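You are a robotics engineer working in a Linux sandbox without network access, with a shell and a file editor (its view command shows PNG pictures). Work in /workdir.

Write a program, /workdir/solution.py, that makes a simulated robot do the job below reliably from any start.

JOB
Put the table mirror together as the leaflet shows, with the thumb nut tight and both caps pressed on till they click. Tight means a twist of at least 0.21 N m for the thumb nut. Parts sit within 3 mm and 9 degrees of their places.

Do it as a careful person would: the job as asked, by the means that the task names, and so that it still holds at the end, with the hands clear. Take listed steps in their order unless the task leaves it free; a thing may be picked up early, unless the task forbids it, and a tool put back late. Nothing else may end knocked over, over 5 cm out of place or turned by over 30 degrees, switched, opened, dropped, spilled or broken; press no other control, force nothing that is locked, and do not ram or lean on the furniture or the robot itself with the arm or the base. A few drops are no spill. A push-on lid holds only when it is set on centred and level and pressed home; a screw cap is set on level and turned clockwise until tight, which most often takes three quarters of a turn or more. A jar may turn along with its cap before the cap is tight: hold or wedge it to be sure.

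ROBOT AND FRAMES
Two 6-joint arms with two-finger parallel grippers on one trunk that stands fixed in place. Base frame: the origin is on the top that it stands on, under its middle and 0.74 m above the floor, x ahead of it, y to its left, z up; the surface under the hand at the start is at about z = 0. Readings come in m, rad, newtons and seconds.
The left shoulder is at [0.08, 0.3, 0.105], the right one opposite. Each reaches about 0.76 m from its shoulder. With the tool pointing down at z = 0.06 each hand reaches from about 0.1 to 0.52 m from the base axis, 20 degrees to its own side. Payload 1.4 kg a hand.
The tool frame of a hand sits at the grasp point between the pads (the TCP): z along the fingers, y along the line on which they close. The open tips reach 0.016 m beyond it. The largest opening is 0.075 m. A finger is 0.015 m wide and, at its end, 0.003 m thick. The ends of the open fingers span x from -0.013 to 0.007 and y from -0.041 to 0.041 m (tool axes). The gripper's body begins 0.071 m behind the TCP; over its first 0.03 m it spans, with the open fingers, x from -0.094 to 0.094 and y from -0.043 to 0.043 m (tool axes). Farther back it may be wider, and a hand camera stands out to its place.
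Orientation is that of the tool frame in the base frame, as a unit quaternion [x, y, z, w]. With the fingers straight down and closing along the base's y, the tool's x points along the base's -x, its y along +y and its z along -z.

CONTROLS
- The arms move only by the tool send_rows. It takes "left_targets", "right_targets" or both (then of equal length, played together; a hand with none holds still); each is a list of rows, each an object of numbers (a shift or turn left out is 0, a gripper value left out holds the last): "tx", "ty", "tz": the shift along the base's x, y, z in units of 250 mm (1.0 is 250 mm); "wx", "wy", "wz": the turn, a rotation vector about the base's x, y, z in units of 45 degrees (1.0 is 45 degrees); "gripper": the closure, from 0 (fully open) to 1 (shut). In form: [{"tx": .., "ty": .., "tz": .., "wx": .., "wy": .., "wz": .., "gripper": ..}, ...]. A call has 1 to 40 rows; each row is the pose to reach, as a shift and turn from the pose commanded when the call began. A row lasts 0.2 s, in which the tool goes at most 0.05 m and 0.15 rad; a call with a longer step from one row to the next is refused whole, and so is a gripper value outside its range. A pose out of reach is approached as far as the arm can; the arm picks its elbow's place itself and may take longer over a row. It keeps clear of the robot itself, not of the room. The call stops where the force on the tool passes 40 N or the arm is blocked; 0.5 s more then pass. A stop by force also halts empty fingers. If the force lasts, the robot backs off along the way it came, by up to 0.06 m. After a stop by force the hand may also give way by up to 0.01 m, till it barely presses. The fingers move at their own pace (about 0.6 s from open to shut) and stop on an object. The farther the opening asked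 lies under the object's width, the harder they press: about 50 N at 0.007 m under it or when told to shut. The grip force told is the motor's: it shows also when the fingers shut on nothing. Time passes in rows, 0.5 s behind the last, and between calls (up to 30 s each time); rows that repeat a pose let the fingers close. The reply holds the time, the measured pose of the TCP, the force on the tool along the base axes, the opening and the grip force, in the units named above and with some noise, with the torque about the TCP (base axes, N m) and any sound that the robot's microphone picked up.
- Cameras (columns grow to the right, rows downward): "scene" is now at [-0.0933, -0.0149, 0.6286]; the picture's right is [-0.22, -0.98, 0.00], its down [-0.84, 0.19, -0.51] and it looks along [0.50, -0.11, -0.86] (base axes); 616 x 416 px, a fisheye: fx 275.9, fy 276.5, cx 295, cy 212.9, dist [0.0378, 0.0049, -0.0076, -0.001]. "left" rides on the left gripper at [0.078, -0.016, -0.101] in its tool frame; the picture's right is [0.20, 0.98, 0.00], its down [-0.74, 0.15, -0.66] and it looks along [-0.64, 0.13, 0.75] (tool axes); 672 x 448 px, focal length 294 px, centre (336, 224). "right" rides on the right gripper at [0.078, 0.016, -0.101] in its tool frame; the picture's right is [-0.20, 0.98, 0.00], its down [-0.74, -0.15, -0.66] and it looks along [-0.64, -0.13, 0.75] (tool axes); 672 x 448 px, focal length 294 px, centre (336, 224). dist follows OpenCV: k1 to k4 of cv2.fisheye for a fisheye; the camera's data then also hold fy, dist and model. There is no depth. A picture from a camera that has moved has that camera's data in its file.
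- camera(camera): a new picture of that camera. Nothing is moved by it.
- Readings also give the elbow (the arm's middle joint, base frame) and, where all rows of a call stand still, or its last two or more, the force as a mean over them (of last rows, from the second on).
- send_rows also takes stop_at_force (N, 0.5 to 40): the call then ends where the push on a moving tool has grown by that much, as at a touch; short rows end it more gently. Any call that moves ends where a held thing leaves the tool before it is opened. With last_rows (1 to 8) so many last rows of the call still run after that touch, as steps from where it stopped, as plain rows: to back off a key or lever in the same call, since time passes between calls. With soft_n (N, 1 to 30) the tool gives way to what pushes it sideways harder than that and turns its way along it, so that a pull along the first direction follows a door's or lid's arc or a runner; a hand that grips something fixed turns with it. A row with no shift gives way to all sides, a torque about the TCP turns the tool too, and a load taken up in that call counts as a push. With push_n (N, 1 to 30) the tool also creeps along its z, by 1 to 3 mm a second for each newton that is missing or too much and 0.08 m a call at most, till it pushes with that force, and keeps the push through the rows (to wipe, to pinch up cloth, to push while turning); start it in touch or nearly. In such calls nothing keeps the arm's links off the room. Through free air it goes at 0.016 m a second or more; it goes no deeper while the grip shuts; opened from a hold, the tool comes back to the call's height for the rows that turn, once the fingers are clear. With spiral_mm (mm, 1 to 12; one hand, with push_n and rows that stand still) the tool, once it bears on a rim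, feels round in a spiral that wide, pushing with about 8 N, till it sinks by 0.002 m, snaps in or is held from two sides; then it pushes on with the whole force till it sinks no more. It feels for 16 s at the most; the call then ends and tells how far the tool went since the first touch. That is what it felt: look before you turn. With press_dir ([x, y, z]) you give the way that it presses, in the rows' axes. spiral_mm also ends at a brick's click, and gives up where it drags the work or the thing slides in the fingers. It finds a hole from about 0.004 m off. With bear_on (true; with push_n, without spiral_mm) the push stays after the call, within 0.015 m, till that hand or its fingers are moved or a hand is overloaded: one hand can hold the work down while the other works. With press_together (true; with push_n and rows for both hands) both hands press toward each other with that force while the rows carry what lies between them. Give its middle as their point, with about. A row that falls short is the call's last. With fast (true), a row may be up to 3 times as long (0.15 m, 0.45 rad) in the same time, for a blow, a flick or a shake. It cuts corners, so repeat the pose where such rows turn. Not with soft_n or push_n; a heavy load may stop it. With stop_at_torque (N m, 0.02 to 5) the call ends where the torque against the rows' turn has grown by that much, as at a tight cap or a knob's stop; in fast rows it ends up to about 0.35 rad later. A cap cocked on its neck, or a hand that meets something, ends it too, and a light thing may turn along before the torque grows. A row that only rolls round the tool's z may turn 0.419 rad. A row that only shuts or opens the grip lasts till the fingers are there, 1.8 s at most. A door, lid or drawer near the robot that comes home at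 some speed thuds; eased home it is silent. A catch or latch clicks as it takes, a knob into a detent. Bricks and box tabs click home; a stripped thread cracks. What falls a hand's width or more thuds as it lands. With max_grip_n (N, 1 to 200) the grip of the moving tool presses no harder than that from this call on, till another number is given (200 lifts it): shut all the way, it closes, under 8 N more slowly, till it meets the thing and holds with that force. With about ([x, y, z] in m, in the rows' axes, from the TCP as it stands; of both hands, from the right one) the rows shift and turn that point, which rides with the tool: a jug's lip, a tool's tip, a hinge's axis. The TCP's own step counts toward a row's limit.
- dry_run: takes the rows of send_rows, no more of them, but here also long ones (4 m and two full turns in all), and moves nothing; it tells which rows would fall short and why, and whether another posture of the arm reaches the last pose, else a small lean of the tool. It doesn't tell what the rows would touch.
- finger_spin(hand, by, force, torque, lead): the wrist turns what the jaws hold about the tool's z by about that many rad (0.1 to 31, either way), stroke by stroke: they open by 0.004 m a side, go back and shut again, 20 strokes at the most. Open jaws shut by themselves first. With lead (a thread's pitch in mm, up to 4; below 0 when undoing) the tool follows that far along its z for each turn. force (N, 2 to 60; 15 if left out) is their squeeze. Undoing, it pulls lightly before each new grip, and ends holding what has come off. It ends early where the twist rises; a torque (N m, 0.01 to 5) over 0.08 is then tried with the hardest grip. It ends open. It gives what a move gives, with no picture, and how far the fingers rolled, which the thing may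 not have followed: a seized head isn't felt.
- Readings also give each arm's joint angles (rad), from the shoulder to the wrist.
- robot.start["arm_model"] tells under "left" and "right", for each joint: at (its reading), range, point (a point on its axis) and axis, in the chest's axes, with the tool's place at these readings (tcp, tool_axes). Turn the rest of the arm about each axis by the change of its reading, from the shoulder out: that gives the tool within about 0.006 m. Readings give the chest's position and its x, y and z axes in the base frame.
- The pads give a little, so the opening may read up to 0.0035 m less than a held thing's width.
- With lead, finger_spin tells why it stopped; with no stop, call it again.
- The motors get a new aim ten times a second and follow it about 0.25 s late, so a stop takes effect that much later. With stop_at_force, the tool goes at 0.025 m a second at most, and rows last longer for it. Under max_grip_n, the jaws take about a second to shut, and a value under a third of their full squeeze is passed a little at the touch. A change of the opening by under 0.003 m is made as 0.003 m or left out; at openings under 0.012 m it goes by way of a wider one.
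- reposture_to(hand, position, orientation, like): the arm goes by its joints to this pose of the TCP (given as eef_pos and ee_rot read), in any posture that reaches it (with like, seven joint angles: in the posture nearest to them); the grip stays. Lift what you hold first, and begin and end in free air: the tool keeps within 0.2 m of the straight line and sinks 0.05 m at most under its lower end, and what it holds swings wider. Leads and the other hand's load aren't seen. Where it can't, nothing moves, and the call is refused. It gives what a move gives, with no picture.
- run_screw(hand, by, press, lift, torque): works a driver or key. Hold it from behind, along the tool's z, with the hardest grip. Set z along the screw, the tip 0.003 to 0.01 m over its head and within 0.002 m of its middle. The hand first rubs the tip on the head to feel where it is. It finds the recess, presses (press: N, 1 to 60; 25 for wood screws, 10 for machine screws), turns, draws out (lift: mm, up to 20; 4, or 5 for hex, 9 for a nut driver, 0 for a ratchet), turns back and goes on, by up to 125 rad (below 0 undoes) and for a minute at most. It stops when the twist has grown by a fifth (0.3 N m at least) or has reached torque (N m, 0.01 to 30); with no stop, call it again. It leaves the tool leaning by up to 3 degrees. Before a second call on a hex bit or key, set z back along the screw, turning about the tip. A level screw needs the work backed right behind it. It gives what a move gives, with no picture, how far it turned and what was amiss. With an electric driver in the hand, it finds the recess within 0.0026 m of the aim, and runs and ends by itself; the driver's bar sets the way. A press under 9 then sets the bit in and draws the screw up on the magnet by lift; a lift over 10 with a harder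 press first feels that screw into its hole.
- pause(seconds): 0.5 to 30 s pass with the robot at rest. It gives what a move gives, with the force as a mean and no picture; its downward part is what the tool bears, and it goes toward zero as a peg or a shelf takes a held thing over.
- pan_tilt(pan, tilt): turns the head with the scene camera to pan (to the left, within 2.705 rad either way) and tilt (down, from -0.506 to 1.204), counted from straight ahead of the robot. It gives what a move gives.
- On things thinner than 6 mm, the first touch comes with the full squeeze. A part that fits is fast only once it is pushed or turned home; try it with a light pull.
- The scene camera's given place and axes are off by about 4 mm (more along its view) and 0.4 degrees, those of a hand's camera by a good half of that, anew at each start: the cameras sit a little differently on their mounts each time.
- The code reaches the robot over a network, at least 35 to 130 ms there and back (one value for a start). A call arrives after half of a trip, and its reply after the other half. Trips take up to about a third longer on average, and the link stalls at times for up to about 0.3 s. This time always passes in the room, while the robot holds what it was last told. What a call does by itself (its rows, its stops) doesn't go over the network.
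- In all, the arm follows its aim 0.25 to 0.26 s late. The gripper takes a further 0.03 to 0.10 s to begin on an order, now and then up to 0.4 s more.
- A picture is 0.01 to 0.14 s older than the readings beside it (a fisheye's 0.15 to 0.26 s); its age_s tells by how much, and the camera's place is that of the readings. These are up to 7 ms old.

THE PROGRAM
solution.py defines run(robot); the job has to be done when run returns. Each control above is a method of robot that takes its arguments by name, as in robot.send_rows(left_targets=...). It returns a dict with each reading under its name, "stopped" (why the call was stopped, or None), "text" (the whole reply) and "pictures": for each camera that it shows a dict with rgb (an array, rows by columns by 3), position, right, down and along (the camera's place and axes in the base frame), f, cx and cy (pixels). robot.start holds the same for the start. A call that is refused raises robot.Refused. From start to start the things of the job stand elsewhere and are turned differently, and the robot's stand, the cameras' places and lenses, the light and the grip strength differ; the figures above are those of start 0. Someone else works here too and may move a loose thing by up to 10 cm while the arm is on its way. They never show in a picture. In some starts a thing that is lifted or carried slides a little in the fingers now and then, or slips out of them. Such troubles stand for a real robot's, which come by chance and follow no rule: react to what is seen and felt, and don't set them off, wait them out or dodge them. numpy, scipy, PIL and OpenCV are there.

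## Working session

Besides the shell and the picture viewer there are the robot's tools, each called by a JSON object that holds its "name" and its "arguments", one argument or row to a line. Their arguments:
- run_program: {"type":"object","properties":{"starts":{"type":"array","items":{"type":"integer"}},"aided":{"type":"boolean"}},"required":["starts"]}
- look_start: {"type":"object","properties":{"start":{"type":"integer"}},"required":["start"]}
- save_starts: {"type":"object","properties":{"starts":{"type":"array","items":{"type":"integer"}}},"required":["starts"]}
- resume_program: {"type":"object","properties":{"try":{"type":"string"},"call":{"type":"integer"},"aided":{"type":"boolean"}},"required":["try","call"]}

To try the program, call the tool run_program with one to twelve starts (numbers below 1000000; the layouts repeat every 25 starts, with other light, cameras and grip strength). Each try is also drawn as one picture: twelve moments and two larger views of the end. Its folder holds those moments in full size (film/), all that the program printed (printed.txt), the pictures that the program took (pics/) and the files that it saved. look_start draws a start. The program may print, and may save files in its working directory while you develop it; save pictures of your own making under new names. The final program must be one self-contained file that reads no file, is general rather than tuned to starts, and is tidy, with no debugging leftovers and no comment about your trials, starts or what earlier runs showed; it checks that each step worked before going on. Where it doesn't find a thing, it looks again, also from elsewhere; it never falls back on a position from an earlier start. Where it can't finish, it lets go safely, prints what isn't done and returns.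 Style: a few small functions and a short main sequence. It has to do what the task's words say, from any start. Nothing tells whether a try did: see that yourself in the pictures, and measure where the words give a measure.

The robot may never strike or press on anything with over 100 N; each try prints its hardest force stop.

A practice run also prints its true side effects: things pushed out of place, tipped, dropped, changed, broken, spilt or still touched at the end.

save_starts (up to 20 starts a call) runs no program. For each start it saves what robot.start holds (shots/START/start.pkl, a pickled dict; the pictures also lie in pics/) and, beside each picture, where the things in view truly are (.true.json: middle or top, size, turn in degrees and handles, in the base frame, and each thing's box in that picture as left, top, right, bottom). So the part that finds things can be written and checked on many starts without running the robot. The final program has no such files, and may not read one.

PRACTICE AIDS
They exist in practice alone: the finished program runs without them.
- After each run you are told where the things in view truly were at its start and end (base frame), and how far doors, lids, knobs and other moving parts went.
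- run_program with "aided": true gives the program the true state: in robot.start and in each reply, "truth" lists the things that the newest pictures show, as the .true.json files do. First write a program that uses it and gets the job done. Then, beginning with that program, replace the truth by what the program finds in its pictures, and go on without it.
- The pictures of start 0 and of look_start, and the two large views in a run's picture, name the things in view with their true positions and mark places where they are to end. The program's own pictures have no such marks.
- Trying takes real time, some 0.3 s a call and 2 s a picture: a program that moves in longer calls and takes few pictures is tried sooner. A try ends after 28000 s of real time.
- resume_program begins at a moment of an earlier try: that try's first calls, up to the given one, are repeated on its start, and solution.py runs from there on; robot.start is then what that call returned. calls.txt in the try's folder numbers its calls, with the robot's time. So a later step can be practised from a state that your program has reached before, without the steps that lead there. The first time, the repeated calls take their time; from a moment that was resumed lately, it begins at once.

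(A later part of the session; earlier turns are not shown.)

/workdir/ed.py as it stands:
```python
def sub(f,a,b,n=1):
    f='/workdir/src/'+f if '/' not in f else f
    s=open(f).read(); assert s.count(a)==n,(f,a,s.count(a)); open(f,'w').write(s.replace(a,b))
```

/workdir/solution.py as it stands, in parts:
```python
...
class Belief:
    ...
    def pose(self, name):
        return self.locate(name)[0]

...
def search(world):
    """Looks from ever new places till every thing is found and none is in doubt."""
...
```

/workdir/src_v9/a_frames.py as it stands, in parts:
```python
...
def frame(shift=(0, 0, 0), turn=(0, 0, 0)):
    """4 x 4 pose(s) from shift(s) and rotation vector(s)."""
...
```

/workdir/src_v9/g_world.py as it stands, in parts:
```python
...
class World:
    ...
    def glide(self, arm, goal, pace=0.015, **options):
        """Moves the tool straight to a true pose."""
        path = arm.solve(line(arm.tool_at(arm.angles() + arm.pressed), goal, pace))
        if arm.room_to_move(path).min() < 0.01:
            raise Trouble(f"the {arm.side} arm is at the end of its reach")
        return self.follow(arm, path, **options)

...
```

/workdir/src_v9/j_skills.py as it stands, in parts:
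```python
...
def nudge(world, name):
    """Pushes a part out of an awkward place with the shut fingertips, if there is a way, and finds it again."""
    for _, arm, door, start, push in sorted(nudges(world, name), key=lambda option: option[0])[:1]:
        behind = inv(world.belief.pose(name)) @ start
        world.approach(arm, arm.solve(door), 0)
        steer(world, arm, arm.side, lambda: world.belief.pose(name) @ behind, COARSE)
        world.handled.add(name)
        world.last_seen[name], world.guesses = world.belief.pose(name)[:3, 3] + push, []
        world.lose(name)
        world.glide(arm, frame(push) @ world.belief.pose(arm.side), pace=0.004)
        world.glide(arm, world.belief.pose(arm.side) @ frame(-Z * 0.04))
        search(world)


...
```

```bash
cd /workdir; cut -c1-170 runs/043_start402/log.txt | head -90; tail -8 /tmp/mock_a.txt | cut -c1-200
```

```text
[447] CHECKPOINT cap 1 752s
[448] look s foo 73/65 cro 82/48 !pos2 61/38 p0.9 pos1 74/36 rac 78/152 !hol 62/45 p0.7 cap1 84/33 !nut 65/26 p0.0 cap2 92/27 | 
[448] NUDGE cap 1 [157.4 109.4 11.4 -84.9 57.7 84.9]
[450] look l pos1 92/41 cro 94/34 !foo 38/39 p1.0 hol 98/74 cap1 97/138 | 
[452] look l pos1 84/20 cro 75/51 !foo 51/40 p1.0 hol 97/62 cap1 91/180 | 
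[452] steered left [0.0 -0.8 -0.4 -0.1 -0.1 -0.1] 3 calls
[453] send_rows  left hand out of reach, approached as far as the arm can: row 15 (row 15: the arm would meet the robot's body; short by 0.006 m and 0.0 rad)
[453] TROUBLE the left arm was stopped @ _run_module_as_main>_run_code>run>assemble>fit_part>nudge>glide>follow>send>command
setback: the left arm was stopped
[453] CHECKPOINT cap 1 771s
[454] NO ROUTE, rising
[455] NO ROUTE, rising
[456] NO ROUTE, rising
[457] TROUBLE no free way for the left arm @ _run_module_as_main>_run_code>run>assemble>search>park>travel
setback: no free way for the left arm
[457] CHECKPOINT cap 1 795s
[460] guess s cap 1 1.06 [0.12 0.1 ] up-0
[460] look s !foo 15/65 p0.9 !cro 26/54 p0.9 !pos2 44/36 p0.9 !pos1 22/36 p0.8 rac 80/152 !hol 52/45 p0.7 !nut 48/26 p0.0 cap2 92/27 cap1 96/32 | 
[461] look l  | 
[462] look r  | 
[464] look l foo 53>4mm>95/184 pos1 74/240 cro 90/142 pos2 83/122 col 94/63 cap1 95/75 !nut 64/74 p0.3 cap1 95/74 | 
[464] NUDGE cap 1 [124.9 98.8 11.4 -92.0 51.1 92.0]
[466] look l pos1 99/47 hol 73/124 foo 66>1mm>78/175 cro 76/124 pos2 82/62 cap1 83/81 col 79/101 nut 94/37 | 
[468] look l hol 66/102 foo 65>4mm>75/178 !cro 71/31 p0.8 pos2 86/49 cap1 76/60 col 70/119 nut 92/35 | 
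[468] steered left [0.3 0.9 -1.2 -0.1 -0.2 0.6] 3 calls
[470] CHECKPOINT cap 1 858s
[473] guess s cap 1 0.92 [0.08 0.07] up0
[473] look s foo 83/64 cro 79/54 !pos2 52/37 p0.9 !pos1 66/36 p0.9 rac 80/152 !hol 64/43 p0.7 col 99/16 !nut 69/26 p0.0 cap2 92/27 cap1 72/40 | 
[474] look l  | 
[475] look r  | 
[477] look l foo 44>5mm>85/167 !pos1 16/125 p0.7 cro 88/110 pos2 90/94 hol 20>4mm>79/93 col 99/40 !cap1 46/81 p0.7 nut 98/69 cap1 87/85 | 
[477] NUDGED cap 1 [91.6 69.6 11.4 -101.3 41.2 101.3]
[477] choice left 166 8.3
[479] look l foo 92/159 cro 80/100 hol 85/75 cap1 95/94 col 90/99 nut 94/94 | cap1(8,-1,0 y35 t90/90)
[481] look l foo 85/129 cro 94/159 hol 86/82 cap1 90/76 col 84/128 !nut 66/39 p0.6 | cap1(8,-2,0 y19 t90/90)
[483] look l foo 76>1mm>84/120 cro 96/140 hol 81/80 !cap1 58/79 p0.7 col 87/137 !nut 60/33 p0.6 | 
[483] TROUBLE the cap 1 is not where it should be @ _run_module_as_main>_run_code>run>assemble>fit_part>fetch>pick>reach_for>steer>look
setback: the cap 1 is not where it should be
[483] CHECKPOINT cap 1 908s
[484] look s foo 90/35 !cro 61/43 p0.8 !pos2 68/40 p0.9 rac 80/152 !pos1 10/33 p0.7 !hol 36/41 p0.6 !nut 62/25 p0.1 cap2 92/27 | 
[484] NO ROUTE, rising
[487] look l foo 97/156 pos1 88/118 cro 95/91 pos2 85/29 col 91/62 cap1 75/69 nut 77/64 cap1 73/63 | 
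[487] choice left 161 8.3
[489] look l foo 86/167 cro 83/88 hol 80/69 cap1 95/107 col 90/92 !nut 48/90 p0.6 | cap1(9,-2,0 y-10 t90/90)
[491] look l foo 67>1mm>76/123 cro 88/89 hol 83/129 cap1 48>1mm>68/45 col 86/115 !nut 56/30 p0.5 | cap1(10,-2,0 y10 t90/90)
[491] steered left [1.5 -0.2 -0.4 0.1 -0.2 0.9] 1 calls
[491] at cap 1 pitch -55 roll 0 up -0.6
[494] look l foo 88/211 cro 72/97 hol 87/101 cap1 99/21 col 91/30 nut 84/50 | cap1(8,-1,0 y26 t90/90)
[494] in hand cap 1 [-1.4 0.0 -0.5 0.1 0.6 -0.2] w21.8
[494] halfway [240.0 221.7 3.0 11.8 -11.8 89.4] [240.0 220.0 0.0 0.0 0.0 90.0]
[494] NO ROUTE, rising
[498] look l hol 93/64 foo 87/33 cap1 99/79 | cap1(9,-2,1 y0 t16/16)
[500] look l !hol 57/47 p1.0 cap1 89/79 | cap1(10,-1,0 y-0 t15/15)
[500] steered cap 1 [0.4 -0.1 0.8 -0.0 0.2 -0.2] 3 calls
[504] lowered cap 1 [0.3 -0.1 0.2 -0.2 -0.9 0.4]
[507] look l hol 88/91 foo 25>1mm>90/79 cap1 97/132 | cap1(9,1,0 y-0 t0/0)
[507] released cap 1 None [-2.4 1.2 0.0 0.0 0.0 0.9]
[507] choice left 2 2.7
[510] look l foo 99/91 hol 88/73 cro 99/14 cap1 90/148 col 76/23 | cap1(10,-0,-0 y0 t0/0)
[512] look l hol 93/75 foo 91/94 cap1 85/173 | cap1(10,-0,-0 y0 t0/0)
[514] look l hol 94/75 foo 91/93 cap1 82/167 | cap1(10,-0,-0 y0 t0/0)
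[514] steered left [-0.6 -0.2 0.1 -0.0 -0.1 0.1] 3 calls
[514] at cap 1 pitch 30 roll 0 up -0.9
[517] look l foo 83/137 hol 83/49 cro 87/95 cap1 89/113 col 88/72 | cap1(9,-1,0 y-1 t1/1)
[517] in hand cap 1 [0.3 0.0 -0.0 -0.0 0.6 0.0] w21.6
[519] look l pos1 88/110 foo 99/118 cro 97/97 hol 96/87 cap1 96/66 pos2 74/28 col 82/39 nut 94/42 | foo(8,-1,-0 y-0 t0/0) pos1(8,-1,-0 y-2 t0/0) cap1(8,-0,0 y-0 t1/1)
[522] look l pos1 71>1mm>93/87 foo 99/151 cro 97/40 hol 98/114 cap1 89/62 col 88/38 nut 89/40 | foo(8,-1,-0 y0 t0/0) pos1(8,-2,-1 y-2 t0/0) cap1(9,-1,0 y-1 t1/1)
[522] steered cap 1 [0.3 -0.7 0.9 -0.4 -0.2 -0.2] 4 calls
[526] lowered cap 1 [-0.8 -0.6 1.8 -0.3 0.8 1.0]
[529] look l pos1 98/114 foo 99/131 cro 97/45 hol 85/132 pos2 73/88 cap1 92/59 col 78/38 nut 87/38 | cap1(8,-1,0 y-4 t1/0)
[529] released cap 1 post 1 [-0.0 -1.0 0.7 -1.3 0.1 -3.1]
[529] choice left 32 1.0
[531] look l pos1 94/127 foo 99/46 cro 97/66 hol 96/103 pos2 89/65 cap1 96/70 col 88/26 nut 96/64 | foo(8,-1,-0 y0 t0/0) cap1(8,-0,0 y-3 t1/0)
[533] look l pos1 93/145 foo 99/54 cro 98/90 hol 96/118 pos2 88/65 cap1 94/63 col 94/39 nut 95/70 | foo(7,-1,-0 y0 t0/0) cap1(8,-0,0 y-2 t1/0)
[533] steered left [-0.2 -0.8 0.4 0.7 0.3 0.3] 3 calls
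[537] send_rows  heard: snap
done: cap 1
[539] CHECKPOINT cap 2 1104s
[540] look s foo 94/65 cro 86/55 !pos2 61/41 p1.0 rac 80/152 !hol 38/39 p0.7 col 99/16 cap1 82/44 !nut 72/26 p0.0 cap2 92/27 | 
[540] choice right 2 3.1
[544] look r rac 73/54 cap2 98/182 | cap2(6,-4,-0 y-1 t0/0)
[546] look r rac 83/72 cap2 86/160 | cap2(6,-4,-0 y-1 t0/0)
[549] look r rac 86/67 cap2 91/170 | cap2(6,-4,-0 y-1 t0/0)
[549] steered right [-1.0 -0.2 -1.1 -0.1 -0.2 -0.1] 4 calls
[549] at cap 2 pitch 30 roll 0 up -0.9
[552] look r rac 79/97 cap2 94/119 | cap2(7,-4,0 y-0 t1/0)
[552] in hand cap 2 [0.6 -0.1 1.3 0.2 0.6 0.0] w21.5
[554] look r pos2 95/107 foo 99/123 cro 95/96 cap2 97/60 pos1 81/28 hol 85/109 col 83/37 nut 92/42 | foo(8,-1,-0 y0 t0/0) pos2(7,-1,-0 y1 t0/0) cap2(7,-0,0 y-1 t2/1)
[557] look r pos2 63>0mm>96/86 foo 99/154 cro 99/43 cap2 93/58 hol 81/113 col 86/40 nut 87/38 | foo(8,-1,-0 y-0 t0/0) pos2(7,-1,0 y2 t0/0) cap2(7,-0,0 y-0 t0/1)
[557] steered cap 2 [0.5 0.1 0.7 -0.6 0.0 -0.8] 4 calls
5 35s 390 MB 9 191 [140  20 -90] 16.9 16.9|foo0|stay 15.6 15.6|col15|cro12|nut0|nut0|stay 10.6 10.6|pos115|pos215|stay 7.4 7.4|mir25|cap122|out|cap238|out
14 43s 394 MB 9 216 [120 -60 -90] 23.1 23.1|foo0|stay 21.7 21.7|col15|cro12|nut0|nut0|stay 17.4 17.4|pos125|pos215|stay 14.0 14.0|mir45|cap130|out|cap245r13|halfway|cap222|out
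```

View /workdir/runs/043_start402/film.png

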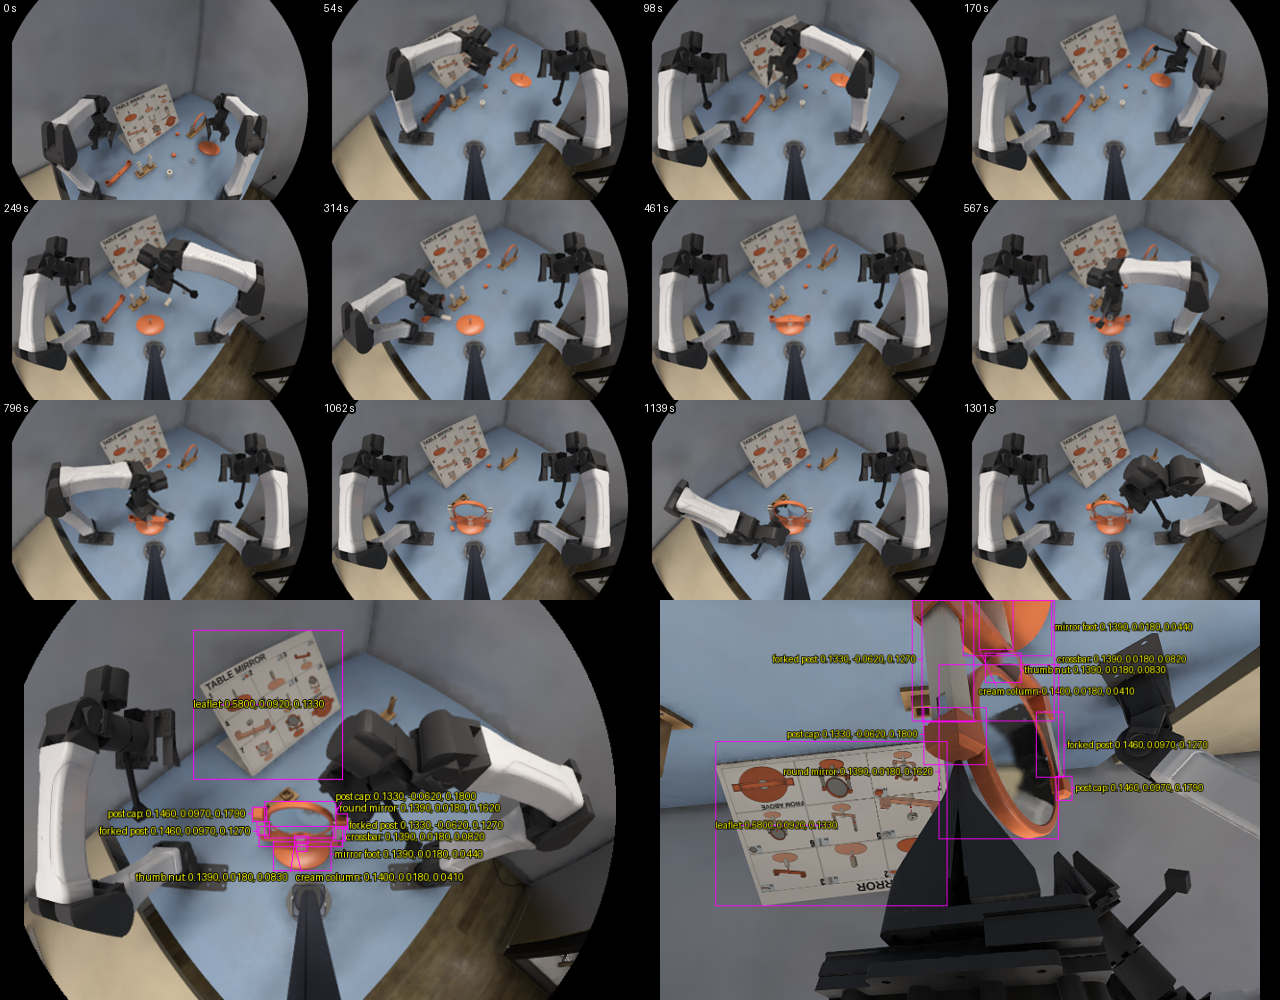

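```bash
cd /workdir && python - <<'EOF'
from ed import sub
sub('j_skills.py','''        world.glide(arm, frame(push) @ world.belief.pose(arm.side), pace=0.004)
        world.glide(arm, world.belief.pose(arm.side) @ frame(-Z * 0.04))
        search(world)
''','''        start = world.belief.pose(arm.side)
        try:
            world.glide(arm, frame(push) @ start, pace=0.004)
        finally:
            world.glide(arm, start)
            world.glide(arm, start @ frame(-Z * 0.04))
        search(world)
''')
EOF
python build.py final; awk 'length>125{print FILENAME": "FNR": "length}' solution.py; python -m pyflakes solution.py 2>&1 | head; cat src/a_frames.py src/c_arm.py src/g_world.py
```

```text
solution.py: 735: 128
solution.py: 1180: 128
solution.py: 1267: 126
solution.py: 1955: 126
solution.py: 2197: 126
python3.13: No module named pyflakes
"""Puts the table mirror together as its leaflet shows.

The parts are found by colour and then measured by fitting their edges to the pictures. One Kalman
filter holds the parts' poses together with the errors of the arms and cameras, so that a held part
can be steered onto its seat. Lengths are in metres, except where a shape or table says millimetres.
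"""
import collections
import functools
import itertools
import re

import cv2
import numpy as np
from scipy.spatial import ConvexHull
from scipy.spatial.distance import cdist
from scipy.spatial.transform import Rotation

MM, DEG = 1e-3, np.pi / 180
X, Y, Z = np.eye(3)
SIDES = ("left", "right")
inv, norm = np.linalg.inv, np.linalg.norm


class Trouble(Exception):
    """A step did not work out."""


# ---------------------------------------------------------------- frames

def frame(shift=(0, 0, 0), turn=(0, 0, 0)):
    """4 x 4 pose(s) from shift(s) and rotation vector(s)."""
    shift, turn = np.broadcast_arrays(np.asarray(shift, float), np.asarray(turn, float))
    pose = np.zeros(shift.shape[:-1] + (4, 4))
    pose[..., :3, :3] = Rotation.from_rotvec(turn.reshape(-1, 3).copy()).as_matrix().reshape(shift.shape + (3,))
    pose[..., :3, 3], pose[..., 3, 3] = shift, 1
    return pose


def spin(angle, axis=Z):
    return frame(turn=np.multiply.outer(angle, axis))


def from_axes(origin, axes):
    return frame(origin, Rotation.from_matrix(np.transpose(axes)).as_rotvec())


def camera_pose(picture):
    return from_axes(picture["position"], [picture["right"], picture["down"], picture["along"]])


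def unframe(pose):
    """Shift and rotation vector of a pose, as six numbers."""
    return np.r_[pose[:3, 3], Rotation.from_matrix(pose[:3, :3]).as_rotvec()]


def carry(pose, points):
    """Points moved by a pose, or by each of a stack of poses."""
    return points @ np.swapaxes(pose[..., :3, :3], -1, -2) + pose[..., None, :3, 3]


def level(pose):
    """The room's axes at a pose's origin, as seen from that pose."""
    return inv(pose) @ frame(pose[:3, 3])


def line(start, end, pace):
    """Poses from just after the start to the end, at most this far apart."""
    step = unframe(inv(start) @ end)
    shares = np.linspace(0, 1, 2 + int(max(norm(step[:3]) / pace, norm(step[3:]) / 0.13)))[1:, None]
    return start @ frame(shares * step[:3], shares * step[3:])


def adjoint(pose):
    """Turns a small motion given in the pose's own frame into one in the outer frame."""
    turn = pose[:3, :3]
    return np.block([[turn, np.cross(pose[:3, 3], turn.T).T], [np.zeros((3, 3)), turn]])


def covariance(sigma, along):
    """The covariance of a small motion whose standard deviations refer to the axes of a pose."""
    effect = adjoint(along) * sigma
    return effect @ effect.T


def spread(shift_mm, turn_deg):
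    """Six standard deviations from one or three for the shift and one or three for the turn."""
    return np.r_[np.ones(3) * shift_mm * MM, np.ones(3) * turn_deg * DEG]


# ---------------------------------------------------------------- arm

class Linkage:
    """Forward and inverse kinematics of one arm, for single postures or stacks of them."""

    SQUARE = np.array([0, 0, 1, 1, 1, 0]) * np.pi / 2  # upper arm upright, tool straight down

    def __init__(self, start, side):
        model = start["arm_model"][side]
        self.used = [j for j, axis in enumerate(model["axis"]) if any(axis)]
        self.zero, self.limits, pivots, axes = (
            np.array(model[key], float)[self.used] for key in ("at", "range", "point", "axis"))
        self.pivots, self.axes = pivots + start["chest position"], axes / norm(axes, axis=1)[:, None]
        self.start_tool = from_axes(np.add(model["tcp"], start["chest position"]), model["tool_axes"])
        links = self.links(self.SQUARE)
        self.pivots = carry(links, self.pivots[:, None])[:, 0]
        self.pivots[:, 1] = self.pivots[0, 1]
        self.pivots[4:] = self.pivots[5, 0], self.pivots[0, 1], self.pivots[4, 2]
        self.axes = np.round(links[:, :3, :3] @ self.axes[..., None])[..., 0]
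        self.tool = frame((links[5] @ self.start_tool)[:3, 3], np.pi * Y)
        self.zero, self.drag = self.SQUARE, np.ones(6)
        self.limits[2, 0] = 0.35  # a little short of the stretched elbow

    def links(self, q):
        """How each link has moved from where it is in the square posture."""
        links = frame(turn=self.axes * (q - self.zero)[..., None])
        links[..., :3, 3] = self.pivots - (links[..., :3, :3] @ self.pivots[..., None])[..., 0]
        for j in range(1, 6):
            links[..., j, :, :] = links[..., j - 1, :, :] @ links[..., j, :, :]
        return links

    def forward(self, q):
        return self.links(q)[..., 5, :, :] @ self.tool

    def inverse(self, tool):
        """Joint angles for tool pose(s); beyond reach they lie outside the joints' ranges."""
        moved = tool @ inv(self.tool)
        wrist = carry(moved, self.pivots[5:])[..., 0, :] - self.pivots[0]
        heading = np.arctan2(wrist[..., 1], wrist[..., 0])
        m = spin(-heading) @ moved
        pitch = np.arctan2(m[..., 0, 2], m[..., 2, 2])
        in_plane = (self.pivots - self.pivots[0]) @ [1j, 0, 1]
        upper, fore, drop = np.diff(in_plane[1:5])
        span = wrist[..., 2] + 1j * norm(wrist[..., :2], axis=-1) - drop * np.exp(1j * pitch) - in_plane[1]
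        cosine = (abs(span) ** 2 - abs(upper) ** 2 - abs(fore) ** 2) / (2 * abs(upper * fore))
        elbow = np.arccos(np.clip(cosine, -1, 1)) - np.angle(fore / upper)
        shoulder = np.angle(span / (upper + fore * np.exp(1j * elbow)))
        angles = np.stack([heading, shoulder, elbow, pitch - shoulder - elbow,
                           np.arcsin(np.clip(-m[..., 1, 2], -1, 1)), np.arctan2(m[..., 1, 0], m[..., 1, 1])], -1)
        return self.zero + angles * self.axes.sum(1)

    def leeway(self, q):
        return np.minimum(q - self.limits[:, 0], self.limits[:, 1] - q).min(-1)

    def jacobian(self, q):
        """Motion of the tool, in its own frame, for a turn of each joint."""
        links = inv(self.forward(q)) @ self.links(q)
        axes = (links[:, :3, :3] @ self.axes[..., None])[..., 0]
        return np.c_[np.cross(carry(links, self.pivots[:, None])[:, 0], axes), axes].T

    def gravity(self, q):
        """Torque of the arm's own weight about each joint."""
        links, p = self.links(q), self.pivots
        centres = np.array([p[0], (p[1] + p[2]) / 2, (p[2] + p[3]) / 2, p[3], p[4], p[5] - [0.009, 0, 0.076]])
        weights = 9.81 * np.array([0, 1.5, 1, 0.45, 0.4, 0.7])[:, None]
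        centres, pivots = (carry(links, x[:, None])[..., 0, :] for x in (centres, p))
        arms = np.flip(np.cumsum(np.flip(weights * centres, -2), -2), -2) - np.cumsum(weights[::-1], 0)[::-1] * pivots
        return ((links[..., :3, :3] @ self.axes[..., None])[..., 0] * np.cross(arms, -Z)).sum(-1)

    def give(self, q, force):
        """How far beyond a posture the joints must aim for the pads to push down with this force."""
        push = self.forward(q)[2, :3] * -force
        return self.jacobian(q).T @ np.r_[push, np.cross(Z * 8 * MM, push)] / [80, 80, 80, 10, 10, 10]

    def friction(self, q):
        """How far each joint trails its aim."""
        load = np.array([0, 2, 1.5, 8, 0, 0]) * abs(self.gravity(q))
        return self.drag * (np.array([5, 5, 6, 9, 10, 10]) + load) * 1e-3


# ---------------------------------------------------------------- the world

LOOSE = ("foot", "crossbar", "column", "cap 1", "cap 2", "nut")
FIXED = ("leaflet", "rack", "holder")
STORED = {"post 1": ("holder", frame([0.033, 0, 0.008])), "post 2": ("holder", frame([-0.033, 0, 0.008])),
          "mirror": ("rack", frame(Z * 0.08))}
WIDTH = {"foot": 10, "column": 25.5, "crossbar": 23, "nut": 29, "post": 16, "mirror": 12.6, "cap": 22.8}
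IN_STAND, SEATED = spread([0.6, 0.4, 0.3], [1, 0.6, 0.7]), spread([0.5, 0.5, 1.2], [1.5, 1.5, 2.5])
ON_TABLE = spread([3, 3, 0.1], [0.1, 0.1, 3])
PADS = frame(Z * 8 * MM)
PARK = np.array([0, -0.6, 1.8, 1.33, np.pi / 2, 0])
ABSENT = 0.3  # a thing is gone if less than this share of it shows in its colour


class World:
    """The robot with all that it knows of the room."""

    def __init__(self, robot):
        self.robot, self.belief, self.rng = robot, Belief(), np.random.default_rng(0)
        self.arms = {side: Arm(robot.start, side, self.belief) for side in SIDES}
        self.missing, self.unsure, self.handled, self.done = set(LOOSE + FIXED), set(), set(), set()
        self.places = [arm.start_tool[:3, 3] for arm in self.arms.values()] + [(-0.08, 0.44, 0), (-0.08, -0.44, 0)]
        self.tints, self.plays, self.last_seen, self.guesses, self.clicked, self.setbacks = {}, {}, {}, [], False, 0
        self.belief.define("head", frame(), spread(0, 0))
        self.belief.define("scene camera", frame(), spread([4, 4, 6], 0.5), "head")
        for name in FIXED + LOOSE:
            self.put(name, frame())
        for name, (stand, pose) in STORED.items():
            self.mount(name, stand, pose)

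    def poses(self, *without):
        """Where all things are that have been found, but for these and what rides on them."""
        return {name: self.belief.pose(name) for name in (*FIXED, *LOOSE, *STORED)
                if self.missing.union(without).isdisjoint(self.belief.lineage(name))}

    def riders(self, name):
        """Where the things are that sit on one, as seen from it."""
        return {other: self.belief.relate(name, other)[0] for other in SEATS
                if name in self.belief.lineage(other)[1:] and other not in self.missing}

    def offset(self, name, goal):
        return unframe(inv(goal) @ self.belief.pose(name))

    def load(self, arm):
        """Points all over what an arm holds, in the tool's frame."""
        return arm.held and np.vstack([carry(self.belief.relate(arm.side, name)[0], shape_of(name).points[::12])
                                       for name in (arm.held, *self.riders(arm.held))])

    def handle(self, name):
        """What a thing is taken by: the foot by the nut, once that is tight."""
        return "nut" if name == "foot" and "nut" in self.done else kind(name)

    def holder(self):
        return next((arm for arm in self.arms.values() if arm.held), None)

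    def partner(self, arm):
        return self.arms[SIDES[arm.side == "left"]]

    def put(self, name, pose, sigma=ON_TABLE):
        """Enters a thing as resting on the table."""
        self.belief.define(name, pose, spread(0, 0))
        self.belief.loosen(name, sigma, level(pose))

    def mount(self, name, parent, pose):
        """Enters a thing as sitting on another, with some play."""
        self.plays[name] = IN_STAND if parent in FIXED else SEATED, pose
        self.belief.define(name, pose, self.plays[name][0], parent)

    def lose(self, name):
        self.put(name, self.belief.pose(name))
        self.missing.add(name)
        self.unsure.discard(name)
        if not any(name in self.belief.lineage(step)[1:] for step in self.done):
            self.done.discard(name)

    def unsettle(self, name, size):
        """Allows for a thing to have slid by about so many millimetres, in the ways that it can."""
        belief, parent, upright = self.belief, self.belief.parent[name], level(self.belief.pose(name))
        if parent in self.arms:
            slide = min(1.5 * size, shape_of(name).height / MM / 3)
            belief.loosen(name, spread([0, 0, slide], [0, 0, 0.7 * size * (name == "foot")]), upright)
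            belief.loosen(name, size * spread([0.07, 0.03, 0.07], [0.1, 0.5, 0.1]), inv(belief.value[name]) @ PADS)
        elif parent:
            belief.fade(name, 1 / (1 + size ** 2), *self.plays[name])
            belief.loosen(name, size * spread([0.1, 0.1, 0.4], 0.4) * (size > 5 and name not in self.done))
        else:
            belief.loosen(name, size * spread([1, 1, 0], [0, 0, 1.5]), upright)

    def jostle(self, size):
        """Allows for the foot to have been pushed, and for the posts on it to have shifted in their play."""
        for name in {"foot", "post 1", "post 2"} & self.done:
            self.unsettle(name, size)

    # ------------------------------------------------------------ seeing

    def view(self, camera, picture=None):
        """Makes a picture ready for measuring, with all that may hide a thing in it."""
        picture = picture or self.robot.camera(camera=camera)["pictures"][camera]
        belief, view = self.belief, View(camera + " camera", picture)
        told = camera_pose(picture)
        if camera == "scene" and norm(unframe(inv(told) @ belief.value["head"])) > 2e-3:
            belief.define("head", told, spread(1, 0.15))
        self.arrange(view)
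        if camera not in self.tints:
            table = np.mgrid[0.1:0.55:0.01, -0.35:0.35:0.01, 0:1].reshape(3, -1).T
            table = carry(inv(view.pose), table)
            self.tints[camera] = np.percentile(read(view.warmth, view.project(table[view.visible(table)])), 30)
        view.warmth -= self.tints[camera]
        return view

    def arrange(self, view, posture=None):
        """Tells a view where everything is; with a posture, as its own arm would see it from there."""
        own = self.arms.get(kind(view.camera))
        view.pose = self.belief.pose(view.camera) if posture is None else own.tool_at(posture) @ own.mount
        back = inv(view.pose)
        view.things = {name: back @ pose for name, pose in {**self.poses(), "stand": frame()}.items()}
        view.balls = np.c_[carry(back, MAST[:, :3]), MAST[:, 3]]
        for side, arm in self.arms.items():
            angles = posture if arm is own and posture is not None else arm.angles()
            tool = view.things["palm " + side] = back @ arm.tool_at(angles)
            for k, flip in enumerate((np.eye(4), np.diag([1.0, -1, 1, 1]))):
                view.things[f"finger {side} {k}"] = tool @ flip @ frame(Y * arm.opening / 2)
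            middles, radii = arm.balls(angles)
            view.balls = np.r_[view.balls, np.c_[carry(back, middles), radii][:14 if arm is own else None]]

    def recall(self, view, saved):
        self.belief.value, self.belief.cov = dict(saved[0]), saved[1].copy()
        self.arrange(view)

    def astray(self, camera):
        """About how far off a camera's sight lines may be, in radians."""
        return np.sqrt(np.diag(self.belief.doubt("scene camera", camera)) @ [16, 16, 4, 1, 1, 0.3])

    def regain(self, view, base, names):
        """Roughly lays the things that ride on a frame onto the picture, all as one."""
        believed, doubt = self.belief.relate(view.camera, base)[0], self.belief.doubt(view.camera, base)
        pose, _, information = view.align({name: view.things[name] for name in names}, believed, doubt)
        if information is not None:
            self.belief.settle(view.camera, base, pose, information)
            self.arrange(view)

    def fit(self, view, name):
        """The best fit of a thing near where it is believed to be, or None if it is hardly in sight."""
        believed, doubt = self.belief.relate(view.camera, name)[0], self.belief.doubt(view.camera, name)
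        swing = np.sqrt(doubt[5, 5])
        fits = [view.fit(name, believed, doubt, believed @ spin(k * swing))
                for k in ((0, -1, 1) if swing > 6 * DEG else (0,))]
        return max(filter(None, fits), key=lambda fit: fit.share, default=None)

    def seek(self, view, name, near):
        """Looks for a clearly better fit, as if the arm had flexed and the thing had slid by more and more."""
        before, lineage = self.belief.saved(), set(self.belief.lineage(name))
        for size in (3, 9, 20):
            for side in {kind(view.camera)} & set(SIDES) - lineage:
                self.belief.loosen(side, FLEX)
            for other in lineage & {name, *LOOSE, *STORED}:
                self.unsettle(other, size if other == name else min(size, 5))
            if size > 3 and self.riders(name) and self.belief.parent[name] is None:
                self.regain(view, name, [name, *self.riders(name)])
            fit = self.fit(view, name) or near
            gain = 0.08 + 10 * shape_of(name).height * norm((fit.pose - near.pose)[:3, 2])  # more for a new lean
            if (fit.share > max(near.share + gain, 0.62 + 3 / fit.count) and fit.count > 0.6 * near.count
                    and (size == 3 or view.presence(name, fit.pose) > 0.45)):
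                return fit
            self.recall(view, before)
        return near

    def measure(self, view, name, needed=False):
        """Fits one thing. Gives whether it was found, or None where too little of it should show."""
        fit = self.fit(view, name)
        if fit and fit.share < 0.78 and fit.count > (25 if needed else 70 if self.belief.parent[name] is None else np.inf):
            fit = self.seek(view, name, fit)
        view.fits[name] = fit
        if fit and fit.share > 0.62 + 3 / fit.count:
            self.belief.settle(view.camera, name, fit.pose, fit.information)
            self.arrange(view)
            return True
        return False if fit and fit.count > 25 else None

    def measure_all(self, view, needed=()):
        """Measures the things that are near enough, the most telling first. The fitted mirror swings too freely."""
        distance = {name: norm(view.things[name][:3, 3]) for name in self.poses("leaflet", *self.done & {"mirror"})}
        standing = [name for name in distance if self.belief.parent[name] not in self.arms]
        names = [name for name in distance if distance[name] < max(0.4, 1.6 * view.pose[2, 3])]
        names.sort(key=lambda name: -len(shape_of(name).paint) / distance[name] ** 2)
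        before, astray = self.belief.saved(), standing and self.astray(view.camera) > 0.025
        if astray:
            self.regain(view, "scene camera", standing)
        seen = {name: self.measure(view, name, name in needed) for name in names}
        if astray and not any(map(seen.get, standing)):
            self.recall(view, before)
            return {name: self.measure(view, name, True) for name in names if name in needed}
        return {name: self.measure(view, name) if astray and found is False else found for name, found in seen.items()}

    def look(self, arm, *needed):
        """Measures with a hand's camera, and makes sure that the needed things are still there."""
        view = self.view(arm.side)
        seen = self.measure_all(view, needed)
        for name in needed:
            if turned_over(self, view, name):
                raise Trouble(f"the {name} lies on another side")
            loose = seen.get(name) is False and name not in FIXED and self.belief.parent[name] is None
            amiss = loose and (view.fits[name].share < 0.45 or view.presence(name) < 0.85)
            if not seen.get(name) and name != arm.held and (amiss or view.presence(name) < ABSENT):
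                self.unsure |= set(self.belief.lineage(name)) & {name, "foot"}
                raise Trouble(f"the {name} is not where it should be")

    # ------------------------------------------------------------ moving

    def take(self, reply):
        """Takes in the readings of a reply."""
        self.clicked |= bool(re.search(r"heard:.*(snap|click)", reply["text"]))
        for side, arm in self.arms.items():
            tool = arm.forward(np.array(reply[side + "_joint angles"])[arm.used])
            tool[:3, 3] = reply[side + "_eef_pos"]
            arm.moved(arm.inverse(tool))
            arm.opening = reply[side + "_grip_width"]
        return reply

    def command(self, arm, rows, **options):
        """Sends rows to one arm, and makes sure that it still has what it held."""
        reply = self.take(self.robot.send_rows(**{arm.side + "_targets": rows}, **options))
        if reply["stopped"] or "push_n" in options:
            arm.heading, arm.pressed = np.zeros(6), np.zeros(6)
        if arm.held and arm.opening < 0.4 * WIDTH[kind(arm.held)] * MM:
            name, arm.held = arm.held, None
            self.last_seen[name] = self.belief.pose(name)[:3, 3]
            self.lose(name)
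            raise Trouble(f"the {name} has slipped out of the fingers")
        if reply["stopped"] and not options or "would meet" in reply["text"]:
            arm.snags.append(arm.angles())
            raise Trouble(f"the {arm.side} arm was stopped")
        return reply

    def grip(self, arm, opening):
        self.command(arm, [{"gripper": closure(opening)}] * 3)

    def send(self, arm, aims, opening, options):
        """Sends rows through these poses, the first of which is the one now commanded."""
        poses = [aims[0]]
        for aim in aims[1:]:
            poses += list(line(poses[-1], aim, 0.045))
        poses += poses[-1:] * 2
        for first in range(0, len(poses) - 1, 40):
            origin, rows = poses[first], []
            for pose in poses[first + 1:first + 41]:
                row = np.r_[(pose - origin)[:3, 3] / 0.25, unframe(pose @ inv(origin))[3:] / (45 * DEG)]
                rows.append(dict(zip(("tx", "ty", "tz", "wx", "wy", "wz"), row.tolist())))
            if opening is not None:
                rows[0]["gripper"] = closure(opening)
            reply = self.command(arm, rows, **options)
            if reply["stopped"]:
                break
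        return reply

    def follow(self, arm, path, opening=None, press=False, **options):
        """Leads an arm through true joint angles, aiming ahead of each joint by its friction."""
        anchor = arm.angles() + arm.pressed
        path, headings = np.r_[[anchor], path], [arm.heading]
        for angles in path[1:]:
            turned = (abs(angles - anchor) > 5e-4) | ((angles - anchor) * headings[-1] > 0)
            headings.append(np.where(turned, np.sign(angles - anchor), headings[-1]))
            anchor = np.where(turned, angles, anchor)
        slack = self.belief.value[arm.side + " slack"]
        aims = path - arm.bend(path) + slack * (arm.slack - headings) + arm.friction(path) * headings
        low, high = (arm.limits + [0.004, -0.004]).T
        reply = self.send(arm, arm.forward(np.clip(aims, np.minimum(low, arm.q), high)), opening, options)
        arm.slack = np.where(abs(np.diff(path, axis=0)).sum(0) > 0.02, headings[-1], arm.slack)
        if not reply["stopped"]:
            if not (press or arm.pressed.any()) and abs(path - path[0]).max() < 0.2:
                overshoot = (arm.angles() - path[-1]) * headings[-1] * (headings[-1] * arm.heading < 0)
                arm.drag *= 1 - np.clip(0.2 * overshoot / arm.friction(path[-1]), -0.2, 0.2)
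            arm.heading, arm.pressed = headings[-1], (path[-1] - arm.angles()) * press
        return reply

    def glide(self, arm, goal, pace=0.015, **options):
        """Moves the tool straight to a true pose."""
        path = arm.solve(line(arm.tool_at(arm.angles() + arm.pressed), goal, pace))
        if arm.room_to_move(path).min() < 0.01:
            raise Trouble(f"the {arm.side} arm is at the end of its reach")
        return self.follow(arm, path, **options)

    def rise(self, arm, height):
        """Lifts the tool straight up, or draws it back along itself where it can go no higher."""
        tool = self.belief.pose(arm.side)
        goals = frame(Z * height) @ tool, tool @ frame(-Z * height)
        self.glide(arm, goals[int(arm.room_to_move(arm.solve(goals[0])) < 0.02)])

    def back_off(self, arm):
        """Goes a little way back toward where the arm last stood free, or up if it stands there."""
        way = arm.refuge - arm.angles()
        if norm(way * REACH) < 0.01:
            return self.rise(arm, 0.02)
        self.follow(arm, [arm.angles() + way * min(1, 0.03 / norm(way * REACH))])

    def travel(self, arm, goal, opening=None):
        """Takes an arm round all obstacles to these joint angles."""
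        room, widths = Room(self, self.poses(arm.held)), list({arm.opening, opening or arm.opening})
        for margin in (14, 9, 5, 5, 5):
            stops = room.route(arm, goal, widths, self.load(arm), margin * MM)
            if stops:
                break
            if margin == 5:
                self.back_off(arm)
        else:
            raise Trouble(f"no free way for the {arm.side} arm")
        path = []
        for a, b in zip(stops, stops[1:]):
            path += list(np.linspace(a, b, int(norm((b - a) * REACH) / 0.03) + 2)[1:]) + [b]
        if arm.held:
            self.unsettle(arm.held, 3)
        self.follow(arm, path, opening)
        arm.refuge = goal

    def approach(self, arm, goal, opening=None):
        """The same, with the other arm out of the way."""
        self.park(self.partner(arm))
        self.travel(arm, goal, opening)

    def park(self, *arms):
        for arm in arms or self.arms.values():
            if norm(arm.angles() - PARK) > 0.1:
                if not arm.held and arm.opening < 0.032:
                    self.grip(arm, arm.opening + 0.02)
                self.travel(arm, PARK, None if arm.held else OPEN)
```

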